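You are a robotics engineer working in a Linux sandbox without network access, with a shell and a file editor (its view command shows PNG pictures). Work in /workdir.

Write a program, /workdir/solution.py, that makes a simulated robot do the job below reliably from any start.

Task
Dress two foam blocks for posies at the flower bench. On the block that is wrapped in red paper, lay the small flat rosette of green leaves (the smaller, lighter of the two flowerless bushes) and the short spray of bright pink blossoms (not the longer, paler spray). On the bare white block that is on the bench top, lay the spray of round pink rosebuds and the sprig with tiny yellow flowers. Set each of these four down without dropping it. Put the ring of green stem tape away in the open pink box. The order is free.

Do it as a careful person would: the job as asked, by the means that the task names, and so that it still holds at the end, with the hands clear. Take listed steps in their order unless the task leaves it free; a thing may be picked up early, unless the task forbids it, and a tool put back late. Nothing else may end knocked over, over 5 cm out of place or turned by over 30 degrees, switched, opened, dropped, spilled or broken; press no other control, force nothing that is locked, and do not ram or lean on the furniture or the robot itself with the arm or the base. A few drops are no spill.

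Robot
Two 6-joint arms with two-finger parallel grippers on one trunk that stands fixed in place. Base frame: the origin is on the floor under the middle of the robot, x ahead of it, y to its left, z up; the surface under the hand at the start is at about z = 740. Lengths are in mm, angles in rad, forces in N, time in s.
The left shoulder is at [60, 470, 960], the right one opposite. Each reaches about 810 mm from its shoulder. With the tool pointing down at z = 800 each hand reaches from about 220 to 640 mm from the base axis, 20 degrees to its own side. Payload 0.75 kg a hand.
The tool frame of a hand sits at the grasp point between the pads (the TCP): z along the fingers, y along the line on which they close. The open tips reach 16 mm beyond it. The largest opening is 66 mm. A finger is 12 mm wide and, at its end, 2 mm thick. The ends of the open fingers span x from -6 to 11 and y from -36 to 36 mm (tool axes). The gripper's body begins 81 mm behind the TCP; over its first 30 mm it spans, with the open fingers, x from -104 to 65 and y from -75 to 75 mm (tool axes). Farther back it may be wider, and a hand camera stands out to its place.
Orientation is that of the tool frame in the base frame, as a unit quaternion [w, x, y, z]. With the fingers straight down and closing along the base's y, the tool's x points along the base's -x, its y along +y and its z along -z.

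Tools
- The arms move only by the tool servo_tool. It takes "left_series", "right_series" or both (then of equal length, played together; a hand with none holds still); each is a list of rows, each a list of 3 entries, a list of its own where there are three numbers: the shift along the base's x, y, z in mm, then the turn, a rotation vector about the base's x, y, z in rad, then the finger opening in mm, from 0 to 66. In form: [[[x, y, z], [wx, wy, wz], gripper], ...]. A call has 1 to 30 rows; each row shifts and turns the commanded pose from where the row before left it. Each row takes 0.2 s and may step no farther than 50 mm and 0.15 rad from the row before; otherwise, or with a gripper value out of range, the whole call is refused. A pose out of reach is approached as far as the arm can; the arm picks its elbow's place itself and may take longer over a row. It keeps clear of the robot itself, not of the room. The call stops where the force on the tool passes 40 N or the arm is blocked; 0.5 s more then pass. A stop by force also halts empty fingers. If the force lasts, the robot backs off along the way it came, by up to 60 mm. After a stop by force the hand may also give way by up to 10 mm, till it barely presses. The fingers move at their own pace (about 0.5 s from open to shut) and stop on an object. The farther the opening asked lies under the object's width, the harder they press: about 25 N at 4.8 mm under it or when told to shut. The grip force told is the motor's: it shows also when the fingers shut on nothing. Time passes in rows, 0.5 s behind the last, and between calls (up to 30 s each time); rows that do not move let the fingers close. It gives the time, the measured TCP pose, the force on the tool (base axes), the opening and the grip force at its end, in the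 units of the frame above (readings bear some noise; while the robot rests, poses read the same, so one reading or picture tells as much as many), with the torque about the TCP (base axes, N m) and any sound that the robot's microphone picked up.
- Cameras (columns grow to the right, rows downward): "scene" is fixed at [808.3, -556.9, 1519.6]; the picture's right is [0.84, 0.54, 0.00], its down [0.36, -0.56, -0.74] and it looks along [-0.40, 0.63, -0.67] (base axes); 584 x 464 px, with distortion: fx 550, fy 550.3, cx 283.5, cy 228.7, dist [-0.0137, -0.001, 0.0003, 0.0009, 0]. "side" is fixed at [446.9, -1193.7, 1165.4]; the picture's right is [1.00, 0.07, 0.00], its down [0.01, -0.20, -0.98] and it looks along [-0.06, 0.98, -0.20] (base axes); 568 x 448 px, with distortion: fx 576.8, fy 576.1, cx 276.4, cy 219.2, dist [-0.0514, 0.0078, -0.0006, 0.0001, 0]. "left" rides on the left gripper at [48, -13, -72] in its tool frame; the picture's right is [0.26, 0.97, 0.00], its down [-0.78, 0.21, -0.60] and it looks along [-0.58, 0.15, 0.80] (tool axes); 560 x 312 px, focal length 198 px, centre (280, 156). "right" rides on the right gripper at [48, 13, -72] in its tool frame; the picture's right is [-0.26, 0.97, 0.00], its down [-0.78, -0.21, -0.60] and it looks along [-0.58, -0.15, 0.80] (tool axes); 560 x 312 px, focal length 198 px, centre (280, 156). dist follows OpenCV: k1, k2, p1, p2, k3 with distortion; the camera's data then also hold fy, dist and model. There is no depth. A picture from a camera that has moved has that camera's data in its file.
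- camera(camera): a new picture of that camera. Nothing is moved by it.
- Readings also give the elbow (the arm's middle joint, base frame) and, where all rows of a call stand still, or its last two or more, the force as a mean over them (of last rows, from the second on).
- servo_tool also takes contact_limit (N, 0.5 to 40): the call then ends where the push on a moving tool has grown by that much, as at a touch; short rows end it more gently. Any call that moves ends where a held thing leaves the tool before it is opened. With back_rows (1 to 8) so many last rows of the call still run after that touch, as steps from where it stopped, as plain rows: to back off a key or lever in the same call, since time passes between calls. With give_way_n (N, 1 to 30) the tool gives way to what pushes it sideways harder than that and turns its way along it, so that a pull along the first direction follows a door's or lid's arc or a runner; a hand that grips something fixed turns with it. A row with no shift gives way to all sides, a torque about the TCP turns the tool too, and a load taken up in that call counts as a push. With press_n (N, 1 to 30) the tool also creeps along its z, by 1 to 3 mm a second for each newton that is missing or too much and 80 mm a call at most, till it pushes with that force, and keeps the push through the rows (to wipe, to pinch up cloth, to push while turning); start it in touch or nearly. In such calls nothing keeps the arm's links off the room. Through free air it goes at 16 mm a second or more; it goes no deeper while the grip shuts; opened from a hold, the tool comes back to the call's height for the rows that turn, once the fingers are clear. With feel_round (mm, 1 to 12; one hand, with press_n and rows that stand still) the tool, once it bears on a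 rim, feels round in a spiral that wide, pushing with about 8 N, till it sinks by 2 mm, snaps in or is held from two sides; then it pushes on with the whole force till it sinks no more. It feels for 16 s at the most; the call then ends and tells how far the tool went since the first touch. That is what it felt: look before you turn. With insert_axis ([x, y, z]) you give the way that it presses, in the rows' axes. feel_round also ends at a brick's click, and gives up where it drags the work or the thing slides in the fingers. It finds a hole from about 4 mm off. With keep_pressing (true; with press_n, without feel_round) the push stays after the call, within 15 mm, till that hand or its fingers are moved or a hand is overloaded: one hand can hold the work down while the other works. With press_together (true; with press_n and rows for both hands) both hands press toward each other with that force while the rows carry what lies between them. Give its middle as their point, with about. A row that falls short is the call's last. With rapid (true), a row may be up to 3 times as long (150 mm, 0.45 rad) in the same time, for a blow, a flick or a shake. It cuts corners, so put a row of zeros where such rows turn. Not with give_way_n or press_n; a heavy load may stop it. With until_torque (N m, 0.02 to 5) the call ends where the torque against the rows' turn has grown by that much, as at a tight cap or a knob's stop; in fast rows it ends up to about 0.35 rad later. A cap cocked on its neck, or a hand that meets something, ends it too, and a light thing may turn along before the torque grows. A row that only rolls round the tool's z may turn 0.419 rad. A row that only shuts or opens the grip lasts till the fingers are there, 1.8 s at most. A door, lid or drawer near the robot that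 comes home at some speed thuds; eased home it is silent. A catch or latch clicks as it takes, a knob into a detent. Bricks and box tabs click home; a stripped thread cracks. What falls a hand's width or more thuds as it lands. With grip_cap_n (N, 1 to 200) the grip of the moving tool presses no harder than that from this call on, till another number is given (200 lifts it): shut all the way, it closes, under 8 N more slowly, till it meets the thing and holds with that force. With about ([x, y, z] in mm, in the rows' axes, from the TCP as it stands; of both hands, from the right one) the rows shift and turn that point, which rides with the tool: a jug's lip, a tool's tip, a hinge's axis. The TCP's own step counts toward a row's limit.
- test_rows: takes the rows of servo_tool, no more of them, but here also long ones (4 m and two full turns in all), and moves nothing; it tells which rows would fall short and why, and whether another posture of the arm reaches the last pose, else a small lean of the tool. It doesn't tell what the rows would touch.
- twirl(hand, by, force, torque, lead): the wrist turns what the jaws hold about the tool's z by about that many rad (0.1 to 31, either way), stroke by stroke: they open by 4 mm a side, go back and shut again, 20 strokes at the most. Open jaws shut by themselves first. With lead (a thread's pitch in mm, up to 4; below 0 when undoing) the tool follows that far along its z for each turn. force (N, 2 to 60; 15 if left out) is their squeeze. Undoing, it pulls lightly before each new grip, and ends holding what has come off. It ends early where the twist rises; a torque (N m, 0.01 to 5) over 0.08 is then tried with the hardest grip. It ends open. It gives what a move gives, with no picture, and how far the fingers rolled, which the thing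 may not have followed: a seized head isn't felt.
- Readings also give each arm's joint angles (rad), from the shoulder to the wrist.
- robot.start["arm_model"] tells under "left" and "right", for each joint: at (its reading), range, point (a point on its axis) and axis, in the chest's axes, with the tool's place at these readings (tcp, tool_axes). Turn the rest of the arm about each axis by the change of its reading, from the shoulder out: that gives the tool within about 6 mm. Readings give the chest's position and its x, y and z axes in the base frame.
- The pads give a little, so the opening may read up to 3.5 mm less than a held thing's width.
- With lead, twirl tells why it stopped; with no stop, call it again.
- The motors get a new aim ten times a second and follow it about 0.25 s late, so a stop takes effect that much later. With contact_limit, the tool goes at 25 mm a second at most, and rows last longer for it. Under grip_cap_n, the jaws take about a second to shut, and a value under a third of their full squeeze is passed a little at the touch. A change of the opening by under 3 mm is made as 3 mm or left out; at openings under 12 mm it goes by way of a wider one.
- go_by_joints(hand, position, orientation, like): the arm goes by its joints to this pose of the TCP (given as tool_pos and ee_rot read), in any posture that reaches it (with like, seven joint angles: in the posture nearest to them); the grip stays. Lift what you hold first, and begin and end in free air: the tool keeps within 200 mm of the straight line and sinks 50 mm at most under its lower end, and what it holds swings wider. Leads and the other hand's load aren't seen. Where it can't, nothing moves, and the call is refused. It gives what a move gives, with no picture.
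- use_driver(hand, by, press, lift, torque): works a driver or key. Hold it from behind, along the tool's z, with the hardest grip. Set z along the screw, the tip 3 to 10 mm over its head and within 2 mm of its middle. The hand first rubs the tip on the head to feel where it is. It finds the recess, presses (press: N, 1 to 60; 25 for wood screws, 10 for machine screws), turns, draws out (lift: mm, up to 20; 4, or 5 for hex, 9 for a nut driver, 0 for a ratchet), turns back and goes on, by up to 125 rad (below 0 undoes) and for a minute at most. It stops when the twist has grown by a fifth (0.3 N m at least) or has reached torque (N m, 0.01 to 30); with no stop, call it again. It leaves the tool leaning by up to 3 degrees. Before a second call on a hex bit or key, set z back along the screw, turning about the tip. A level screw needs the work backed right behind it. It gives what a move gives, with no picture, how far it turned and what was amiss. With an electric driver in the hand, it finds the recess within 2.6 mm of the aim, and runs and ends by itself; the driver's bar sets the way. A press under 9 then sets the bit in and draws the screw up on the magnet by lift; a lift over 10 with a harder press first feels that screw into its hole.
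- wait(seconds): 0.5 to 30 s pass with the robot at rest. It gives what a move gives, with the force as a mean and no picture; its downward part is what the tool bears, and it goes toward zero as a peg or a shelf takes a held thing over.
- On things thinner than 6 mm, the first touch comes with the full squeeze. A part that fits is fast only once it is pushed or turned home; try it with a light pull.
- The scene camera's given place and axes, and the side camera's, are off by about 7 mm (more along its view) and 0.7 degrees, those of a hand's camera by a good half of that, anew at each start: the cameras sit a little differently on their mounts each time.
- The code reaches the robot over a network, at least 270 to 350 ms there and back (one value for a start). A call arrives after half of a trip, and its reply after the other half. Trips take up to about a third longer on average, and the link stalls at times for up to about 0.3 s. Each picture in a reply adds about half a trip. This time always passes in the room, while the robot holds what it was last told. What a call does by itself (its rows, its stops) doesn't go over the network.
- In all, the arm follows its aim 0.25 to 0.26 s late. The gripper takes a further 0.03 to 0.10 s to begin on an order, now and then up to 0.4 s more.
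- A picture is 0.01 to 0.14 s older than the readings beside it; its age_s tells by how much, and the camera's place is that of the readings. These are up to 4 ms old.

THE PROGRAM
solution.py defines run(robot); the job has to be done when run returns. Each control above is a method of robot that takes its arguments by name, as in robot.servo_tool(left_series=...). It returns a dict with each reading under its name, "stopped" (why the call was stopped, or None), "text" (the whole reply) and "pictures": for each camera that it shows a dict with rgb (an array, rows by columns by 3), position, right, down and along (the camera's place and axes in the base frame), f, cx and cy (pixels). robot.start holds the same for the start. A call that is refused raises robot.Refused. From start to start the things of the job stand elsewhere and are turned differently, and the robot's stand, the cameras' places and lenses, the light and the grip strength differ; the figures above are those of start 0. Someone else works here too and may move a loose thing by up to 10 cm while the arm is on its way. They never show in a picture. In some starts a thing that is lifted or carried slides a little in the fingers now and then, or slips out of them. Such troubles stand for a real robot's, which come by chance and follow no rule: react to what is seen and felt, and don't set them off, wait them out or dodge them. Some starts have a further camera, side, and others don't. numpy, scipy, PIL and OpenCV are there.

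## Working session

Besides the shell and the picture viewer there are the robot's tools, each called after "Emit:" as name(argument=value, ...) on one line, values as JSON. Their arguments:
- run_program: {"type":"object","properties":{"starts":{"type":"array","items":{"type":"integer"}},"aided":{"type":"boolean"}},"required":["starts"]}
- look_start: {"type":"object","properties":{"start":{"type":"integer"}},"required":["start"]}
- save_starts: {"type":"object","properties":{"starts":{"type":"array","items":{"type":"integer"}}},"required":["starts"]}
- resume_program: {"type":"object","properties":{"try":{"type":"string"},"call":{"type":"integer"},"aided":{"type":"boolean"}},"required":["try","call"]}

Start 0 reads:
t: 0.0
left_tool_pos: [329.8, 257.7, 1092.4]
left_ee_rot: [-0.004, 0.0, 1.0, 0.003]
left_wrist_force: [-0.7, 1.2, -0.3]
left_moment: [-0.04, -0.06, 0.01]
left_finger_gap: 65.9
left_finger_force: 0.1
left_joint angles: [0.667, -0.042, 0.0, 1.511, 0.002, 1.682, 0.665]
left_elbow: [97.0, 441.1, 1262.1]
right_tool_pos: [349.1, -57.5, 1021.4]
right_ee_rot: [-0.004, -0.001, 1.0, -0.006]
right_wrist_force: [-0.8, -0.5, 0.4]
right_moment: [-0.02, -0.02, -0.02]
right_finger_gap: 65.9
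right_finger_force: 0.0
right_joint angles: [0.96, 0.557, 0.0, 0.887, 0.0, 1.714, 0.956]
right_elbow: [179.9, -299.0, 1183.0]
chest position: [0.0, -0.1, 960.1]
chest axes: [[1.0, -0.0002, 0.0], [0.0002, 1.0, 0.0], [0.0, 0.0, 1.0]]
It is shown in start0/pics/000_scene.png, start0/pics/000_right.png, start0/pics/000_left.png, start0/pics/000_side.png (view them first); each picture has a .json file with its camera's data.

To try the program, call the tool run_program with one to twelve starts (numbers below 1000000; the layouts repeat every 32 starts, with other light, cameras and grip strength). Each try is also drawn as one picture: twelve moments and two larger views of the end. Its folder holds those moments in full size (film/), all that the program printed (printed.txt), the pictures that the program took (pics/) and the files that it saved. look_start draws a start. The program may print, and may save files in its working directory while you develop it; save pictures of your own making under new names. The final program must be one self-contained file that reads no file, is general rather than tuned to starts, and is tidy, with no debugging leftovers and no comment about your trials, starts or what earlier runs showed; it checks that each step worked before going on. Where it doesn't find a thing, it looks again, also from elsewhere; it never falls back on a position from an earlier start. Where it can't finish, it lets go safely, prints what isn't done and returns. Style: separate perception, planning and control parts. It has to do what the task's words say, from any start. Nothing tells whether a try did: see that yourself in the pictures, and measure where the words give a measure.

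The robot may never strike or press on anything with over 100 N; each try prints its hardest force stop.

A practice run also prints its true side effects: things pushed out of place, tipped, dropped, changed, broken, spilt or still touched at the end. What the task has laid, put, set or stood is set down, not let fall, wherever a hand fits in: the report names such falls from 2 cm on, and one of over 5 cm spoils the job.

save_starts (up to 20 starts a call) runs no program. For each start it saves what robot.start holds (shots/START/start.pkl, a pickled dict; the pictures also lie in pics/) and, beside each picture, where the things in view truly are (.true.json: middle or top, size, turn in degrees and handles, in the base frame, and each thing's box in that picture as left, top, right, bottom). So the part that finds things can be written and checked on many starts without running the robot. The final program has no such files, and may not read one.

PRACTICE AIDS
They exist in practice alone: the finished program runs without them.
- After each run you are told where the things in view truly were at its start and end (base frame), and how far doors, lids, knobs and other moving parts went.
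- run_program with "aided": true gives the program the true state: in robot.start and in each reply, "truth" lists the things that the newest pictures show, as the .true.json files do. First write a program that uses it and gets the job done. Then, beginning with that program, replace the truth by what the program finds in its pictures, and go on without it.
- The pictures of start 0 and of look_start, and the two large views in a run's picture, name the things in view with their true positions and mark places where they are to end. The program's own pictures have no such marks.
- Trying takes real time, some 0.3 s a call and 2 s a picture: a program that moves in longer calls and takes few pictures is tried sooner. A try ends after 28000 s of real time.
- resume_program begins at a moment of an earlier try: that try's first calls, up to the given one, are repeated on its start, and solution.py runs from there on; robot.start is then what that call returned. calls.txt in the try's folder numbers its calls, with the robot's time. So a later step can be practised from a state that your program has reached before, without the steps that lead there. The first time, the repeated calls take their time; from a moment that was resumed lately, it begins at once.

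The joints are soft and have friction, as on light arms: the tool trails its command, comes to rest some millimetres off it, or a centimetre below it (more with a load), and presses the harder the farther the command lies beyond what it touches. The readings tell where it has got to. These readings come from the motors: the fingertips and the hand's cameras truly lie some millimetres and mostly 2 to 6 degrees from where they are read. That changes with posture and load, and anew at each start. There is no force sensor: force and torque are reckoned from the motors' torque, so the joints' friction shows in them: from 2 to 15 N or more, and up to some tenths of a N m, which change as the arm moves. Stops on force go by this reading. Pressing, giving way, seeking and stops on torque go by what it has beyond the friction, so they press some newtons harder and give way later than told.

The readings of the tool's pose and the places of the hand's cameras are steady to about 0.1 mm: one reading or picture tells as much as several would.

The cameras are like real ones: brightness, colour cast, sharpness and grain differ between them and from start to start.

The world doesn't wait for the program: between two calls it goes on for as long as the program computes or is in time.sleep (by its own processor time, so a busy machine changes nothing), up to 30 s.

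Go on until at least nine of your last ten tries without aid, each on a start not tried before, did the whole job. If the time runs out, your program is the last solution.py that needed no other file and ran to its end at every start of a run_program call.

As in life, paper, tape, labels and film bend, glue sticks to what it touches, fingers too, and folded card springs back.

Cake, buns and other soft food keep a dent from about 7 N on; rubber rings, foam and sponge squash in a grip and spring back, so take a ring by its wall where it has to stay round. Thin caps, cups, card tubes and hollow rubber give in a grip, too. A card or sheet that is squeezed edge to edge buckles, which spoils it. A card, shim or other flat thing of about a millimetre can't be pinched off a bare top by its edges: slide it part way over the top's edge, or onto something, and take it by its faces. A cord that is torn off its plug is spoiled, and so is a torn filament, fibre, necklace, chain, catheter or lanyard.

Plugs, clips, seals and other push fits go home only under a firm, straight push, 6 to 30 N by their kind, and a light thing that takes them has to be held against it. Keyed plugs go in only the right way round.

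```bash
cd /workdir; ls -laR . | head -50; cat start0/pics/*.json; nproc; free -g; python3 -c "import cv2, scipy, numpy; print(cv2.__version__, scipy.__version__, numpy.__version__)"; python3 --version; pip list 2>/dev/null
```

```text
.:
total 16
drwxr-xr-x  4 agent agent 4096 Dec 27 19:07 .
drwxr-xr-x 22 root  root  4096 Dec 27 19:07 ..
drwxr-xr-x  2 agent agent 4096 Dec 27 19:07 pics
drwxr-xr-x  3 agent agent 4096 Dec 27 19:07 start0

./pics:
total 8
drwxr-xr-x 2 agent agent 4096 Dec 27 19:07 .
drwxr-xr-x 4 agent agent 4096 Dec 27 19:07 ..

./start0:
total 12
drwxr-xr-x 3 agent agent 4096 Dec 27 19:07 .
drwxr-xr-x 4 agent agent 4096 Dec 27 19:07 ..
drwxr-xr-x 2 agent agent 4096 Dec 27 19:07 pics

./start0/pics:
total 1332
drwxr-xr-x 2 agent agent   4096 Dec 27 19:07 .
drwxr-xr-x 3 agent agent   4096 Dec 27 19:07 ..
-rw-r--r-- 1 agent agent    195 Jan  1  1970 000_left.json
-rw-r--r-- 1 agent agent 284708 Jan  1  1970 000_left.png
-rw-r--r-- 1 agent agent    198 Jan  1  1970 000_right.json
-rw-r--r-- 1 agent agent 296356 Jan  1  1970 000_right.png
-rw-r--r-- 1 agent agent    274 Jan  1  1970 000_scene.json
-rw-r--r-- 1 agent agent 421114 Jan  1  1970 000_scene.png
-rw-r--r-- 1 agent agent    276 Jan  1  1970 000_side.json
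-rw-r--r-- 1 agent agent 328160 Jan  1  1970 000_side.png
{"position": [280.7, 244.6, 1164.7], "right": [-0.256, 0.9667, 0.0081], "down": [0.7817, 0.2021, 0.5899], "along": [0.5686, 0.1574, -0.8074], "f": 197.8, "cx": 280.0, "cy": 156.0, "age_s": 0.048}{"position": [301.2, -43.8, 1093.6], "right": [0.2536, 0.9672, -0.0149], "down": [0.7814, -0.1957, 0.5926], "along": [0.5702, -0.1619, -0.8054], "f": 197.8, "cx": 280.0, "cy": 156.0, "age_s": 0.025}{"position": [808.3, -556.9, 1519.6], "right": [0.8416, 0.5401, 0.0], "down": [0.3611, -0.5627, -0.7437], "along": [-0.4016, 0.6259, -0.6685], "f": 550.0, "cx": 283.5, "cy": 228.7, "fy": 550.3, "dist": [-0.0137, -0.001, 0.0003, 0.0009, 0], "model": "radial", "age_s": 0.071}{"position": [446.9, -1193.7, 1165.4], "right": [0.9978, 0.0656, 0.0], "down": [0.0134, -0.2039, -0.9789], "along": [-0.0642, 0.9768, -0.2044], "f": 576.8, "cx": 276.4, "cy": 219.2, "fy": 576.1, "dist": [-0.0514, 0.0078, -0.0006, 0.0001, 0], "model": "radial", "age_s": 0.092}2
               total        used        free      shared  buff/cache   available
Mem:               3           0           3           0           0           3
Swap:              0           0           0
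4.12.0 1.16.1 2.3.5
Python 3.13.15
```

View /workdir/start0/pics/000_scene.png

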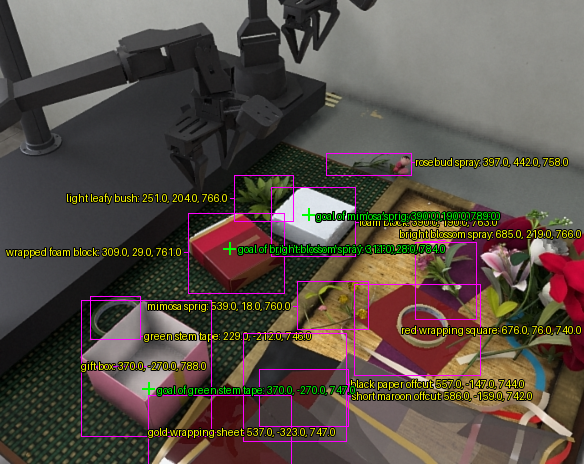

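View /workdir/start0/pics/000_right.png

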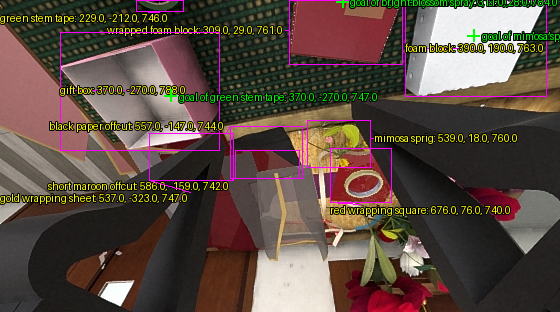

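View /workdir/start0/pics/000_left.png

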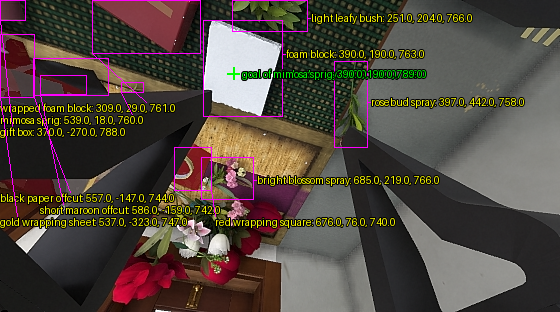

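View /workdir/start0/pics/000_side.png

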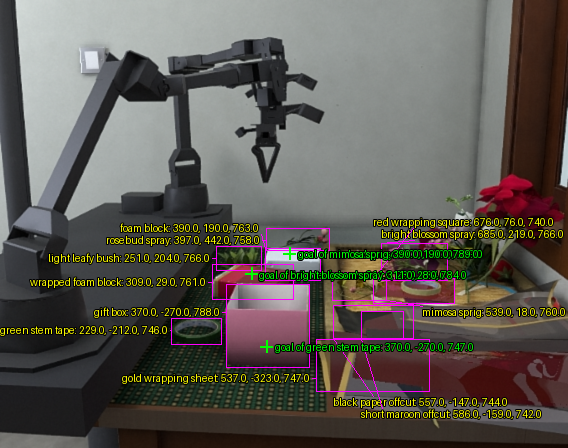

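Emit:
save_starts(starts=[0,1,2,3,4,5,6,7,8,9,10,11,12,13,14,15,16,17,18,19])

```text
shots/0: start.pkl, pics/000_scene.true.json, pics/000_right.true.json, pics/000_left.true.json, pics/000_side.true.json
shots/1: start.pkl, pics/000_scene.true.json, pics/000_right.true.json, pics/000_left.true.json, pics/000_side.true.json
shots/2: start.pkl, pics/000_scene.true.json, pics/000_right.true.json, pics/000_left.true.json, pics/000_side.true.json
shots/3: start.pkl, pics/000_scene.true.json, pics/000_right.true.json, pics/000_left.true.json, pics/000_side.true.json
shots/4: start.pkl, pics/000_scene.true.json, pics/000_right.true.json, pics/000_left.true.json, pics/000_side.true.json
shots/5: start.pkl, pics/000_scene.true.json, pics/000_right.true.json, pics/000_left.true.json, pics/000_side.true.json
shots/6: start.pkl, pics/000_scene.true.json, pics/000_right.true.json, pics/000_left.true.json, pics/000_side.true.json
shots/7: start.pkl, pics/000_scene.true.json, pics/000_right.true.json, pics/000_left.true.json, pics/000_side.true.json
shots/8: start.pkl, pics/000_scene.true.json, pics/000_right.true.json, pics/000_left.true.json, pics/000_side.true.json
shots/9: start.pkl, pics/000_scene.true.json, pics/000_right.true.json, pics/000_left.true.json, pics/000_side.true.json
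shots/10: start.pkl, pics/000_scene.true.json, pics/000_right.true.json, pics/000_left.true.json, pics/000_side.true.json
shots/11: start.pkl, pics/000_scene.true.json, pics/000_right.true.json, pics/000_left.true.json, pics/000_side.true.json
shots/12: start.pkl, pics/000_scene.true.json, pics/000_right.true.json, pics/000_left.true.json, pics/000_side.true.json
shots/13: start.pkl, pics/000_scene.true.json, pics/000_right.true.json, pics/000_left.true.json, pics/000_side.true.json
shots/14: start.pkl, pics/000_scene.true.json, pics/000_right.true.json, pics/000_left.true.json, pics/000_side.true.json
shots/15: start.pkl, pics/000_scene.true.json, pics/000_right.true.json, pics/000_left.true.json, pics/000_side.true.json
shots/16: start.pkl, pics/000_scene.true.json, pics/000_right.true.json, pics/000_left.true.json, pics/000_side.true.json
shots/17: start.pkl, pics/000_scene.true.json, pics/000_right.true.json, pics/000_left.true.json, pics/000_side.true.json
shots/18: start.pkl, pics/000_scene.true.json, pics/000_right.true.json, pics/000_left.true.json, pics/000_side.true.json
shots/19: start.pkl, pics/000_scene.true.json, pics/000_right.true.json, pics/000_left.true.json, pics/000_side.true.json
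```

```bash
cd /workdir; ls -R shots/0 shots/1; cat shots/0/pics/000_scene.true.json; echo; python3 -c "
import pickle
d=pickle.load(open('shots/0/start.pkl','rb'))
for k,v in d.items():
    if k=='pictures':
        for c,p in v.items(): print(c,{a:(b if a!='rgb' else b.shape) for a,b in p.items()})
    else: print(k,v)
"
```

```text
shots/0:
pics
start.pkl

shots/0/pics:
000_left.json
000_left.png
000_left.true.json
000_right.json
000_right.png
000_right.true.json
000_scene.json
000_scene.png
000_scene.true.json
000_side.json
000_side.png
000_side.true.json

shots/1:
pics
start.pkl

shots/1/pics:
000_left.json
000_left.png
000_left.true.json
000_right.json
000_right.png
000_right.true.json
000_scene.json
000_scene.png
000_scene.true.json
000_side.json
000_side.png
000_side.true.json
{"time_s": 0.0, "things": [{"name": "light leafy bush", "centre": [251.0, 204.0, 766.0], "size": [113.0, 130.0, 53.0], "yaw": -178.0, "tilt": 2, "foot_top_z": [736.0, 795.0], "box": [234, 175, 293, 221]}, {"name": "wrapped foam block", "centre": [309.0, 29.0, 761.0], "size": [129.0, 144.0, 41.0], "yaw": -107.0, "tilt": 0, "foot_top_z": [740.0, 781.0], "box": [188, 213, 284, 293]}, {"name": "rosebud spray", "centre": [397.0, 442.0, 758.0], "size": [155.0, 118.0, 100.0], "yaw": 163.0, "tilt": 34, "foot_top_z": [676.0, 840.0], "box": [326, 153, 411, 175]}, {"name": "foam block", "centre": [390.0, 190.0, 763.0], "size": [120.0, 133.0, 46.0], "yaw": -90.0, "tilt": 0, "foot_top_z": [740.0, 786.0], "box": [271, 187, 355, 256]}, {"name": "mimosa sprig", "centre": [539.0, 18.0, 760.0], "size": [112.0, 118.0, 81.0], "yaw": -94.0, "tilt": 34, "foot_top_z": [687.0, 832.0], "box": [297, 281, 368, 329]}, {"name": "bright blossom spray", "centre": [685.0, 219.0, 766.0], "size": [151.0, 144.0, 87.0], "yaw":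 -90.0, "tilt": 9, "foot_top_z": [707.0, 826.0], "box": [415, 242, 476, 319]}, {"name": "green stem tape", "centre": [229.0, -212.0, 746.0], "size": [92.0, 92.0, 12.0], "yaw": -84.0, "tilt": 0, "foot_top_z": [740.0, 752.0], "box": [90, 296, 140, 339]}, {"name": "gift box", "centre": [370.0, -270.0, 788.0], "size": [131.0, 131.0, 97.0], "yaw": -90.0, "tilt": 0, "foot_top_z": [740.0, 837.0], "box": [81, 300, 211, 436]}, {"name": "black paper offcut", "centre": [557.0, -147.0, 744.0], "corners": [[625.0, -229.0, 741.0], [619.0, -65.0, 740.0], [483.0, -90.0, 756.0], [500.0, -205.0, 751.0]], "top_z": 756.0, "own_corners": [[483.0, -90.0, 756.0], [500.0, -205.0, 751.0], [625.0, -229.0, 741.0], [619.0, -65.0, 740.0]], "lies_open": 1.0, "box": [243, 333, 346, 441]}, {"name": "short maroon offcut", "centre": [586.0, -159.0, 742.0], "corners": [[641.0, -234.0, 741.0], [628.0, -65.0, 740.0], [545.0, -131.0, 742.0], [530.0, -206.0, 748.0]], "top_z": 748.0, "own_corners": [[545.0, -131.0, 742.0], [530.0, -206.0, 748.0], [641.0, -234.0, 741.0], [628.0, -65.0, 740.0]], "lies_open": 1.0, "box": [259, 369, 348, 426]}, {"name": "gold wrapping sheet", "centre": [537.0, -323.0, 747.0], "corners": [[624.0, -398.0, 740.0], [610.0, -234.0, 740.0], [449.0, -251.0, 750.0], [465.0, -412.0, 740.0]], "top_z": 752.0, "own_corners": [[449.0, -251.0, 750.0], [465.0, -412.0, 740.0], [624.0, -398.0, 740.0], [610.0, -234.0, 740.0]], "lies_open": 1.0, "box": [148, 395, 291, 469]}, {"name": "red wrapping square", "centre": [676.0, 76.0, 740.0], "corners": [[773.0, 133.0, 740.0], [621.0, 156.0, 740.0], [570.0, 27.0, 740.0], [742.0, -13.0, 740.0]], "top_z": 740.0, "own_corners": [[621.0, 156.0, 740.0], [570.0, 27.0, 740.0], [742.0, -13.0, 740.0], [773.0, 133.0, 740.0]], "lies_open": 1.0, "box": [354, 284, 480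, 375]}]}
stopped None
text t: 0.0
left_tool_pos: [329.8, 257.7, 1092.4]
left_ee_rot: [-0.004, 0.0, 1.0, 0.003]
left_wrist_force: [-0.7, 1.2, -0.3]
left_moment: [-0.04, -0.06, 0.01]
left_finger_gap: 65.9
left_finger_force: 0.1
left_joint angles: [0.667, -0.042, 0.0, 1.511, 0.002, 1.682, 0.665]
left_elbow: [97.0, 441.1, 1262.1]
right_tool_pos: [349.1, -57.5, 1021.4]
right_ee_rot: [-0.004, -0.001, 1.0, -0.006]
right_wrist_force: [-0.8, -0.5, 0.4]
right_moment: [-0.02, -0.02, -0.02]
right_finger_gap: 65.9
right_finger_force: 0.0
right_joint angles: [0.96, 0.557, 0.0, 0.887, 0.0, 1.714, 0.956]
right_elbow: [179.9, -299.0, 1183.0]
chest position: [0.0, -0.1, 960.1]
chest axes: [[1.0, -0.0002, 0.0], [0.0002, 1.0, 0.0], [0.0, 0.0, 1.0]]
t 0.0
left_tool_pos [329.8, 257.7, 1092.4]
left_ee_rot [-0.004, 0.0, 1.0, 0.003]
left_wrist_force [-0.7, 1.2, -0.3]
left_moment [-0.04, -0.06, 0.01]
left_finger_gap 65.9
left_finger_force 0.1
left_joint angles [0.667, -0.042, 0.0, 1.511, 0.002, 1.682, 0.665]
left_elbow [97.0, 441.1, 1262.1]
right_tool_pos [349.1, -57.5, 1021.4]
right_ee_rot [-0.004, -0.001, 1.0, -0.006]
right_wrist_force [-0.8, -0.5, 0.4]
right_moment [-0.02, -0.02, -0.02]
right_finger_gap 65.9
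right_finger_force 0.0
right_joint angles [0.96, 0.557, 0.0, 0.887, 0.0, 1.714, 0.956]
right_elbow [179.9, -299.0, 1183.0]
chest position [0.0, -0.1, 960.1]
chest axes [[1.0, -0.0002, 0.0], [0.0002, 1.0, 0.0], [0.0, 0.0, 1.0]]
scene {'position': array([ 808.3, -556.9, 1519.6]), 'right': array([0.8416, 0.5401, 0.    ]), 'down': array([ 0.3611, -0.5627, -0.7437]), 'along': array([-0.4016,  0.6259, -0.6685]), 'f': 550.0, 'cx': 283.5, 'cy': 228.7, 'fy': 550.3, 'dist': array([-0.0137, -0.001 ,  0.0003,  0.0009,  0.    ]), 'model': 'radial', 'age_s': 0.071, 'rgb': (464, 584, 3)}
right {'position': array([ 301.2,  -43.8, 1093.6]), 'right': array([ 0.2536,  0.9672, -0.0149]), 'down': array([ 0.7814, -0.1957,  0.5926]), 'along': array([ 0.5702, -0.1619, -0.8054]), 'f': 197.8, 'cx': 280.0, 'cy': 156.0, 'age_s': 0.025, 'rgb': (312, 560, 3)}
left {'position': array([ 280.7,  244.6, 1164.7]), 'right': array([-0.256 ,  0.9667,  0.0081]), 'down': array([0.7817, 0.2021, 0.5899]), 'along': array([ 0.5686,  0.1574, -0.8074]), 'f': 197.8, 'cx': 280.0, 'cy': 156.0, 'age_s': 0.048, 'rgb': (312, 560, 3)}
side {'position': array([  446.9, -1193.7,  1165.4]), 'right': array([0.9978, 0.0656, 0.    ]), 'down': array([ 0.0134, -0.2039, -0.9789]), 'along': array([-0.0642,  0.9768, -0.2044]), 'f': 576.8, 'cx': 276.4, 'cy': 219.2, 'fy': 576.1, 'dist': array([-0.0514,  0.0078, -0.0006,  0.0001,  0.    ]), 'model': 'radial', 'age_s': 0.092, 'rgb': (448, 568, 3)}
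arm_model {'left': {'at': [0.66619, -0.04119, 0.0, 1.51198, 0.0014, 1.68285, 0.6648], 'range': [[-3.05433, 3.05433], [-1.81514, 1.22173], [0.0, 0.0], [0.03491, 3.10669], [-3.05433, 3.05433], [-1.8326, 2.19911], [-3.05433, 3.05433]], 'point': [[60.0, 470.0, -48.0], [60.0, 470.0, 0.0], [60.0, 470.0, 0.0], [97.1, 440.9, 302.2], [253.5, 317.9, 322.1], [331.8, 256.4, 332.1], [330.7, 257.1, 227.4]], 'axis': [[0.0, 0.0, -1.0], [0.618, 0.7862, 0.0], [0.0, 0.0, 0.0], [0.618, 0.7862, 0.0], [-0.7823, 0.6149, -0.0997], [0.6181, 0.7861, -0.0014], [0.0104, -0.0064, 0.9999]], 'slides': [False, False, False, False, False, False, False], 'tcp': [329.8, 257.7, 132.4], 'tool_axes': [[-1.0, 0.0006, 0.0096], [0.0007, 1.0, 0.0064], [-0.0096, 0.0064, -0.9999]]}, 'right': {'at': [0.95958, 0.55728, 0.0, 0.88593, 0.00017, 1.71356, 0.95714], 'range': [[-3.05433, 3.05433], [-1.81514, 1.22173], [0.0, 0.0], [0.03491, 3.10669], [-3.05433, 3.05433], [-1.8326, 2.19911], [-3.05433, 3.05433]], 'point': [[60.0, -470.0, -48.1], [60.0, -470.0, 0.0], [60.0, -470.0, 0.0], [180.1, -298.7, 223.1], [293.9, -136.2, 248.5], [350.8, -55.0, 261.2], [349.9, -56.3, 156.5]], 'axis': [[0.0, 0.0, 1.0], [-0.8189, 0.5739, 0.0], [0.0, 0.0, 0.0], [-0.8189, 0.5739, 0.0], [0.5692, 0.8123, 0.1271], [-0.8189, 0.5739, 0.0001], [-0.0089, -0.0125, -0.9999]], 'slides': [False, False, False, False, False, False, False], 'tcp': [349.1, -57.5, 61.5], 'tool_axes': [[-1.0, -0.0016, 0.0081], [-0.0017, 0.9999, -0.0125], [-0.0081, -0.0125, -0.9999]]}}
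```

Emit:
save_starts(starts=[20,21,22,23,24,25,26,27,28,29,30,31])

```text
shots/20: start.pkl, pics/000_scene.true.json, pics/000_right.true.json, pics/000_left.true.json, pics/000_side.true.json
shots/21: start.pkl, pics/000_scene.true.json, pics/000_right.true.json, pics/000_left.true.json, pics/000_side.true.json
shots/22: start.pkl, pics/000_scene.true.json, pics/000_right.true.json, pics/000_left.true.json, pics/000_side.true.json
shots/23: start.pkl, pics/000_scene.true.json, pics/000_right.true.json, pics/000_left.true.json, pics/000_side.true.json
shots/24: start.pkl, pics/000_scene.true.json, pics/000_right.true.json, pics/000_left.true.json, pics/000_side.true.json
shots/25: start.pkl, pics/000_scene.true.json, pics/000_right.true.json, pics/000_left.true.json, pics/000_side.true.json
shots/26: start.pkl, pics/000_scene.true.json, pics/000_right.true.json, pics/000_left.true.json, pics/000_side.true.json
shots/27: start.pkl, pics/000_scene.true.json, pics/000_right.true.json, pics/000_left.true.json, pics/000_side.true.json
shots/28: start.pkl, pics/000_scene.true.json, pics/000_right.true.json, pics/000_left.true.json, pics/000_side.true.json
shots/29: start.pkl, pics/000_scene.true.json, pics/000_right.true.json, pics/000_left.true.json, pics/000_side.true.json
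shots/30: start.pkl, pics/000_scene.true.json, pics/000_right.true.json, pics/000_left.true.json, pics/000_side.true.json
shots/31: start.pkl, pics/000_scene.true.json, pics/000_right.true.json, pics/000_left.true.json, pics/000_side.true.json
```

```bash
cd /workdir; mkdir -p dev view; cat > dev/mont.py <<'E'
import sys, cv2, numpy as np
def mont(files, cols, out, scale=1.0, labels=None):
    ims=[]
    for i,f in enumerate(files):
        im=cv2.imread(f) if isinstance(f,str) else f
        if im is None: im=np.zeros((100,100,3),np.uint8)
        if scale!=1: im=cv2.resize(im,None,fx=scale,fy=scale,interpolation=cv2.INTER_CUBIC if scale>1 else cv2.INTER_AREA)
        im=im.copy()
        if labels: cv2.putText(im,str(labels[i]),(4,16),0,0.5,(0,255,255),1)
        ims.append(im)
    H=max(i.shape[0] for i in ims);W=max(i.shape[1] for i in ims)
    rows=(len(ims)+cols-1)//cols
    M=np.zeros((rows*H,cols*W,3),np.uint8)
    for k,im in enumerate(ims):
        r,c=divmod(k,cols);M[r*H:r*H+im.shape[0],c*W:c*W+im.shape[1]]=im
    cv2.imwrite(out,M)
E
python3 -c "
import sys; sys.path.insert(0,'dev')
from mont import mont
mont([f'shots/{i}/pics/000_scene.png' for i in range(0,6)],3,'view/m0.png',1,list(range(0,6)))
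mont([f'shots/{i}/pics/000_scene.png' for i in range(6,12)],3,'view/m1.png',1,list(range(6,12)))
"
```

```text
(no output)
```

View /workdir/view/m0.png

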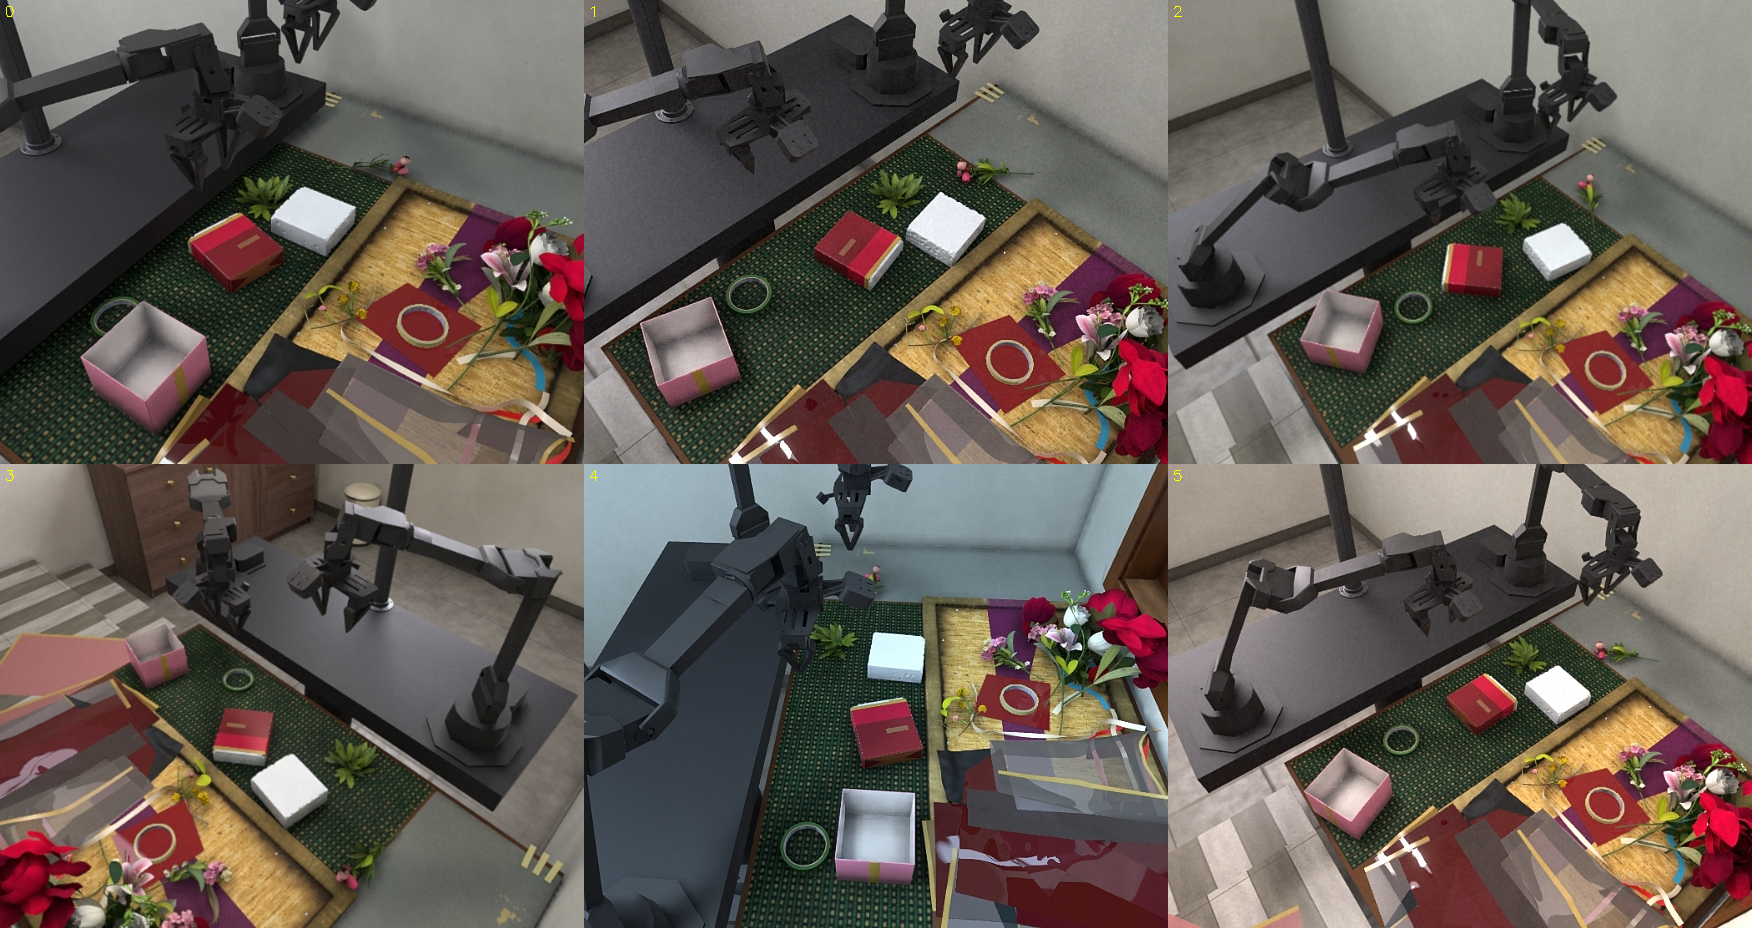

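```bash
cd /workdir; cat > dev/tab.py <<'E'
import json,glob,pickle,numpy as np
T={}
for s in range(32):
    th={}
    for f in glob.glob(f'shots/{s}/pics/*.true.json'):
        for t in json.load(open(f))['things']:
            th[t['name']]=t
    T[s]=th
names=sorted({n for s in T for n in T[s]})
print(names)
for n in ['light leafy bush','wrapped foam block','foam block','rosebud spray','mimosa sprig','bright blossom spray','green stem tape','gift box']:
    print(n, T[0][n]['size'])
    print('; '.join(f"{s}:{int(T[s][n]['centre'][0])},{int(T[s][n]['centre'][1])},{int(T[s][n]['centre'][2])} y{int(T[s][n]['yaw'])} t{T[s][n]['tilt']}" if n in T[s] else f'{s}:-' for s in T))
    print({tuple(T[s][n]['size']) for s in T if n in T[s]})
for s in range(32):
    d=pickle.load(open(f'shots/{s}/start.pkl','rb'))
    p=d['pictures']
    print(s,p['scene']['position'],p['scene']['f'],p['side']['position'] if 'side' in p else None,d['left_tool_pos'],d['right_tool_pos'],d['chest position'],p['left']['f'])
E
python3 dev/tab.py
```

```text
['black paper offcut', 'bright blossom spray', 'foam block', 'gift box', 'gold wrapping sheet', 'green stem tape', 'light leafy bush', 'mimosa sprig', 'red wrapping square', 'rosebud spray', 'short maroon offcut', 'small grey offcut', 'tool drawer', 'wrapped foam block']
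light leafy bush [113.0, 130.0, 53.0]
0:251,204,766 y-178 t2; 1:287,261,766 y-178 t2; 2:277,283,766 y-90 t2; 3:277,283,766 y-90 t2; 4:277,283,766 y-90 t2; 5:277,283,766 y-90 t2; 6:277,283,766 y-90 t2; 7:277,283,766 y-90 t2; 8:277,283,766 y-90 t2; 9:294,232,766 y-90 t2; 10:292,265,766 y-177 t2; 11:277,283,766 y-90 t2; 12:288,271,766 y178 t2; 13:277,283,766 y-90 t2; 14:277,283,766 y-90 t2; 15:277,283,766 y-90 t2; 16:277,283,766 y-90 t2; 17:277,283,766 y-90 t2; 18:277,283,766 y-90 t2; 19:303,222,766 y-177 t2; 20:277,383,766 y-90 t2; 21:277,333,766 y-90 t2; 22:277,283,766 y-90 t2; 23:277,283,766 y-90 t2; 24:292,305,766 y-8 t2; 25:277,283,766 y-90 t2; 26:256,212,766 y-173 t2; 27:277,383,766 y-90 t2; 28:277,283,766 y-90 t2; 29:285,300,766 y177 t2; 30:281,234,766 y0 t2; 31:277,283,766 y-90 t2
{(113.0, 130.0, 53.0)}
wrapped foam block [129.0, 144.0, 41.0]
0:309,29,761 y-107 t0; 1:356,84,761 y103 t0; 2:350,64,761 y-45 t0; 3:410,47,761 y127 t0; 4:422,-1,761 y-165 t0; 5:339,75,761 y-179 t0; 6:380,47,761 y-56 t0; 7:356,75,761 y172 t0; 8:328,79,761 y173 t0; 9:365,65,761 y113 t0; 10:340,58,761 y-91 t0; 11:373,32,761 y-57 t0; 12:311,-7,761 y-100 t0; 13:336,66,761 y-31 t0; 14:323,101,761 y-111 t0; 15:368,71,761 y-143 t0; 16:342,62,761 y131 t0; 17:397,46,761 y173 t0; 18:301,56,761 y87 t0; 19:394,52,761 y-104 t0; 20:392,170,761 y129 t0; 21:405,130,761 y-85 t0; 22:391,81,761 y74 t0; 23:409,15,761 y35 t0; 24:344,63,761 y67 t0; 25:347,32,761 y-23 t0; 26:336,-20,761 y-63 t0; 27:383,175,761 y134 t0; 28:324,81,761 y-84 t0; 29:383,80,761 y-111 t0; 30:399,80,761 y-1 t0; 31:411,47,761 y-88 t0
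{(129.0, 144.0, 41.0)}
foam block [120.0, 133.0, 46.0]
0:390,190,763 y-90 t0; 1:445,262,763 y9 t0; 2:442,276,763 y169 t0; 3:445,239,763 y-8 t0; 4:445,229,763 y86 t0; 5:439,261,763 y88 t0; 6:435,238,763 y-91 t0; 7:435,253,763 y167 t0; 8:442,338,763 y94 t0; 9:440,240,763 y-90 t0; 10:449,215,763 y-1 t0; 11:432,318,763 y-90 t0; 12:435,247,763 y83 t0; 13:440,240,763 y-90 t0; 14:440,322,763 y178 t0; 15:430,344,763 y99 t0; 16:440,240,763 y-90 t0; 17:428,243,763 y-6 t0; 18:448,239,763 y89 t0; 19:447,295,763 y91 t0; 20:444,367,763 y174 t0; 21:434,344,763 y-158 t0; 22:439,255,763 y0 t0; 23:440,240,763 y-90 t0; 24:440,240,763 y-90 t0; 25:425,234,763 y-89 t0; 26:398,173,763 y178 t0; 27:429,405,763 y3 t0; 28:432,249,763 y-172 t0; 29:440,240,763 y-90 t0; 30:436,231,763 y-95 t0; 31:440,240,763 y-90 t0
{(120.0, 133.0, 46.0)}
rosebud spray [155.0, 118.0, 100.0]
0:397,442,758 y163 t34; 1:407,479,756 y11 t26; 2:365,496,756 y-82 t26; 3:442,476,759 y133 t31; 4:362,506,756 y-134 t26; 5:450,535,756 y5 t26; 6:431,504,756 y-126 t26; 7:509,497,758 y-134 t28; 8:321,496,756 y175 t26; 9:415,480,756 y178 t26; 10:319,504,756 y68 t26; 11:406,549,756 y-97 t26; 12:377,489,756 y133 t26; 13:398,506,756 y-22 t26; 14:371,511,756 y116 t26; 15:427,520,756 y-49 t26; 16:355,477,756 y-55 t26; 17:372,458,756 y-164 t26; 18:401,487,756 y176 t26; 19:393,543,756 y-124 t26; 20:391,533,756 y5 t26; 21:400,530,756 y-106 t26; 22:491,530,756 y-129 t26; 23:508,447,771 y135 t22; 24:354,513,756 y-42 t26; 25:457,447,756 y-100 t26; 26:391,477,756 y70 t26; 27:392,617,756 y42 t26; 28:342,437,756 y164 t26; 29:390,526,756 y-57 t26; 30:412,434,756 y-124 t26; 31:491,406,766 y-158 t15
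{(155.0, 118.0, 100.0)}
mimosa sprig [112.0, 118.0, 81.0]
0:539,18,760 y-94 t34; 1:590,68,759 y-91 t33; 2:590,68,759 y-91 t33; 3:590,68,760 y-92 t33; 4:590,68,759 y-91 t33; 5:590,68,759 y-91 t33; 6:590,68,759 y-91 t33; 7:590,68,760 y-91 t33; 8:590,68,759 y-91 t33; 9:590,68,759 y-91 t33; 10:590,68,759 y-91 t33; 11:590,68,759 y-91 t33; 12:590,68,759 y-91 t33; 13:590,68,759 y-91 t33; 14:590,68,759 y-91 t33; 15:590,68,759 y-91 t33; 16:590,68,759 y-91 t33; 17:590,68,759 y-91 t33; 18:590,68,759 y-91 t33; 19:590,68,759 y-91 t33; 20:590,168,759 y-91 t33; 21:590,118,759 y-91 t33; 22:590,68,759 y-91 t33; 23:591,68,759 y-89 t32; 24:590,68,759 y-91 t33; 25:593,67,759 y-87 t32; 26:540,18,759 y-91 t33; 27:590,168,759 y-91 t33; 28:590,68,759 y-91 t33; 29:590,68,759 y-91 t33; 30:590,68,759 y-91 t33; 31:591,68,759 y-90 t32
{(112.0, 118.0, 81.0)}
bright blossom spray [151.0, 144.0, 87.0]
0:685,219,766 y-90 t9; 1:735,269,766 y-90 t9; 2:735,269,766 y-90 t9; 3:735,270,766 y-90 t9; 4:735,269,766 y-90 t9; 5:735,269,766 y-90 t9; 6:735,269,766 y-90 t9; 7:735,270,766 y-90 t9; 8:735,270,766 y-90 t9; 9:735,270,766 y-90 t9; 10:735,270,766 y-90 t9; 11:735,270,766 y-90 t9; 12:735,269,766 y-90 t9; 13:735,269,766 y-90 t9; 14:735,269,766 y-90 t9; 15:735,270,766 y-90 t9; 16:735,269,766 y-90 t9; 17:735,269,766 y-90 t9; 18:735,269,766 y-90 t9; 19:735,269,766 y-90 t9; 20:735,369,766 y-90 t9; 21:735,319,766 y-90 t9; 22:735,269,766 y-90 t9; 23:735,269,766 y-90 t9; 24:735,269,766 y-90 t9; 25:735,269,766 y-90 t9; 26:685,220,766 y-90 t9; 27:735,370,766 y-90 t9; 28:735,269,766 y-90 t9; 29:735,269,766 y-90 t9; 30:735,269,766 y-90 t9; 31:735,269,766 y-90 t9
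{(151.0, 144.0, 87.0)}
green stem tape [92.0, 92.0, 12.0]
0:229,-212,746 y-84 t0; 1:282,-152,746 y166 t0; 2:340,-118,746 y103 t0; 3:276,-128,746 y87 t0; 4:282,-262,746 y-3 t0; 5:303,-160,746 y129 t0; 6:280,-120,746 y-90 t0; 7:398,-110,746 y-153 t0; 8:395,-140,746 y139 t0; 9:282,-149,746 y75 t0; 10:307,-88,746 y-4 t0; 11:280,-120,746 y-90 t0; 12:338,-174,746 y-102 t0; 13:375,-131,746 y-173 t0; 14:311,-73,746 y-170 t0; 15:310,-109,746 y87 t0; 16:308,-99,746 y-94 t0; 17:304,-110,746 y-167 t0; 18:353,-88,746 y2 t0; 19:366,-123,746 y112 t0; 20:399,-45,746 y30 t0; 21:324,-35,746 y-90 t0; 22:326,-109,746 y74 t0; 23:286,-155,746 y-167 t0; 24:286,-196,746 y-170 t0; 25:277,-142,746 y3 t0; 26:230,-170,746 y-90 t0; 27:360,-94,746 y111 t0; 28:352,-74,746 y64 t0; 29:366,-144,746 y94 t0; 30:367,-123,746 y-100 t0; 31:362,-90,746 y91 t0
{(92.0, 92.0, 12.0)}
gift box [131.0, 131.0, 97.0]
0:370,-270,788 y-90 t0; 1:335,-311,788 y-108 t0; 2:317,-289,788 y38 t0; 3:402,-340,788 y-13 t0; 4:413,-254,788 y-1 t0; 5:381,-342,788 y-159 t0; 6:360,-280,788 y-34 t0; 7:324,-301,788 y-170 t0; 8:413,-301,788 y91 t0; 9:357,-349,788 y136 t0; 10:321,-293,788 y-162 t0; 11:376,-295,788 y2 t0; 12:363,-339,788 y-66 t0; 13:348,-334,788 y-149 t0; 14:341,-235,788 y142 t0; 15:305,-304,788 y89 t0; 16:330,-271,788 y48 t0; 17:365,-278,788 y-40 t0; 18:408,-232,788 y-8 t0; 19:388,-303,788 y-164 t0; 20:364,-217,788 y44 t0; 21:388,-266,788 y2 t0; 22:391,-284,788 y120 t0; 23:420,-220,788 y-90 t0; 24:420,-220,788 y-90 t0; 25:422,-303,788 y-170 t0; 26:281,-324,788 y67 t0; 27:394,-253,788 y-169 t0; 28:388,-321,788 y-156 t0; 29:351,-326,788 y66 t0; 30:362,-261,788 y177 t0; 31:354,-270,788 y103 t0
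{(131.0, 131.0, 97.0)}
0 [ 808.3 -556.9 1519.6] 550.0 [  446.9 -1193.7  1165.4] [329.8, 257.7, 1092.4] [349.1, -57.5, 1021.4] [0.0, -0.1, 960.1] 197.8
1 [ 882.7 -414.  1750.1] 573.0 [  33.5 -808.2 1308. ] [369.8, 335.4, 1113.1] [285.8, -51.2, 1067.4] [-0.1, -0.0, 959.9] 197.8
2 [ 887.9 -438.8 1726.4] 468.0 [  848.6 -1110.9  1509.1] [320.6, 337.7, 1075.0] [353.8, -15.5, 1019.9] [0.0, -0.0, 959.9] 197.8
3 [ 874.3  641.5 1682.2] 467.4 [  435.8 -1247.3  1276.8] [287.9, 207.1, 1143.7] [347.7, -65.0, 1021.1] [0.2, -0.0, 959.9] 197.8
4 [ 417.8 -611.8 1596.2] 468.9 [  816.  -1058.7  1398.1] [337.7, 247.3, 1090.2] [281.6, -69.0, 1065.5] [0.1, -0.0, 960.0] 197.8
5 [ 899.2 -443.3 1719.3] 455.8 [  338.9 -1247.3  1330.8] [421.3, 338.0, 1052.7] [289.2, -24.5, 1051.7] [-0.0, -0.1, 959.8] 197.8
6 [ 882.4 -620.2 1504. ] 455.0 [ 271.9 -865.8 1199.6] [275.2, 223.6, 1141.6] [287.8, -33.4, 1051.2] [-0.1, 0.0, 960.0] 197.8
7 [ 669.2 -770.6 1485.4] 522.4 [  591.9 -1567.6  1601.6] [352.0, 346.8, 1141.5] [289.0, -22.4, 1042.5] [-0.1, -0.1, 960.1] 197.8
8 [ 892.2 -551.6 2052.9] 624.1 [ 835.5 -802.2 1144.2] [421.2, 393.8, 1045.7] [288.9, -22.1, 1050.1] [0.0, -0.0, 960.0] 197.8
9 [ 852.  -496.7 1720. ] 447.3 [  464.7 -1257.4  1379.8] [323.8, 265.8, 1073.7] [346.0, -74.0, 1021.6] [0.1, 0.2, 960.1] 197.8
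10 [ 783.3  653.3 1798.6] 499.1 [ 793.7 -794.2 1362.7] [417.4, 347.3, 1081.8] [352.9, -31.9, 1021.2] [0.0, 0.1, 960.2] 197.8
11 [ 862.9 -634.9 1521.2] 453.4 [  579.8 -1209.8  1314.9] [366.0, 336.9, 1094.1] [289.5, 6.0, 1020.8] [-0.1, -0.1, 960.0] 197.8
12 [ 826.2 -654.9 1569.4] 451.1 [ 242.1 -880.6 1289.3] [309.3, 282.6, 1152.7] [288.2, -32.6, 1077.6] [-0.1, -0.0, 960.0] 197.8
13 [ 707.3 -884.1 1924.1] 618.7 [  683.7 -1265.3  1201.7] [314.3, 317.1, 1142.6] [290.0, -9.7, 1064.6] [-0.0, 0.2, 960.0] 197.8
14 [ 675.6 -524.  1704.5] 487.1 [  154.  -1175.4  1265.1] [331.8, 357.7, 1131.0] [289.6, 15.1, 1020.9] [0.0, -0.1, 959.9] 197.8
15 [ 865.4 -602.8 2116. ] 624.1 [ 751.7 -890.4 1181.2] [358.6, 278.8, 1087.8] [353.5, -21.5, 1020.1] [0.1, -0.1, 959.9] 197.8
16 [  640.3 -1384.2  1902.5] 624.1 [ 882.7 -802.9 1106.2] [282.0, 214.3, 1148.4] [289.8, 3.0, 1021.4] [0.1, -0.0, 960.1] 197.8
17 [ 898.6 -642.8 1441.7] 450.5 [ 116.3 -824.  1207.9] [374.2, 375.2, 1080.4] [354.4, -15.4, 1020.9] [0.2, 0.0, 960.0] 197.8
18 [ 766.4 -395.5 1704.1] 489.5 [ 290.2 -794.1 1234.6] [345.5, 298.2, 1078.5] [352.9, -28.6, 1020.6] [-0.0, -0.0, 960.0] 197.8
19 [ 748.1 -582.5 1660.1] 466.1 [  166.6 -1152.4  1437.4] [274.8, 224.1, 1134.8] [351.5, -41.9, 1021.3] [-0.1, 0.1, 960.1] 197.8
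20 [ 795.8 -956.5 1691.2] 624.1 [  634.  -1528.5  1505.6] [327.7, 449.5, 1134.8] [289.8, -0.5, 1021.1] [-0.0, -0.0, 960.0] 197.8
21 [ 742.4 -501.  1710.1] 455.4 [ 581.  -860.2 1199.6] [290.2, 301.5, 1153.3] [289.7, -2.7, 1020.4] [0.0, -0.0, 959.8] 197.8
22 [ 622.  -625.3 1623.6] 454.1 [-426.   569.7 1326.9] [358.0, 277.3, 1050.5] [287.2, -41.1, 1068.7] [-0.1, 0.1, 960.0] 197.8
23 [ 877.2 -437.2 1570.9] 469.8 [  441.8 -1117.5  1319.1] [294.5, 197.6, 1123.1] [288.1, -33.0, 1050.4] [-0.2, -0.1, 959.9] 197.8
24 [ 451.7 -596.6 1587.8] 466.8 [  720.5 -1434.   1577.4] [408.4, 293.4, 1067.5] [289.8, -8.8, 1022.0] [-0.1, -0.0, 960.1] 197.8
25 [ 906.3 -616.7 1444.4] 449.0 [ 134.9 -837.4 1124.7] [404.0, 379.1, 1097.1] [351.4, -40.6, 1021.1] [-0.2, -0.2, 960.1] 197.8
26 [ 355.1 -794.4 1510.2] 496.5 [ -161.1 -1523.7  1515.9] [348.4, 231.9, 1073.1] [286.2, -49.8, 1073.4] [-0.0, 0.0, 960.0] 197.8
27 [ 906.2 -663.3 1503.4] 504.1 [ 143.7 -885.1 1143.9] [379.4, 421.1, 1080.5] [395.8, -470.4, 1036.3] [0.1, 0.1, 960.1] 197.8
28 [ 791.7  559.7 1741.4] 429.5 [ 726.1 -840.1 1265.3] [301.4, 290.2, 1101.8] [285.2, -54.9, 1080.2] [-0.2, 0.0, 960.1] 197.8
29 [ 702.6 -525.8 1764.4] 457.0 [  747.2 -1157.4  1496.2] [338.2, 247.0, 1089.3] [353.8, -18.4, 1021.2] [0.1, 0.1, 960.2] 197.8
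30 [ 697.8  617.4 1764.9] 473.5 [  834.  -1127.   1304.6] [367.1, 259.3, 1088.6] [288.3, -31.2, 1044.9] [0.2, -0.1, 959.9] 197.8
31 [ 871.5 -439.6 1664.9] 560.6 [  467.2 -1146.1  1489.7] [307.5, 284.6, 1131.4] [350.8, -47.5, 1021.5] [-0.1, -0.1, 960.0] 197.8
```

```bash
cd /workdir; python3 -c "
import sys,json,cv2; sys.path.insert(0,'dev')
from mont import mont
import numpy as np
ims=[];lab=[]
for n in ['light leafy bush','rosebud spray','mimosa sprig','bright blossom spray']:
  for s in [1,3,4,8,10,25]:
    th={t['name']:t for t in json.load(open(f'shots/{s}/pics/000_scene.true.json'))['things']}
    im=cv2.imread(f'shots/{s}/pics/000_scene.png')
    if n in th:
        b=th[n]['box'];cx=(b[0]+b[2])/2;cy=(b[1]+b[3])/2
        c=cv2.getRectSubPix(im,(96,96),(cx,cy))
        ims.append(cv2.resize(c,None,fx=3,fy=3,interpolation=cv2.INTER_CUBIC))
    else: ims.append(np.zeros((288,288,3),np.uint8))
    lab.append(s)
mont(ims,6,'view/m0.png',1,lab)
"
```

```text
(no output)
```

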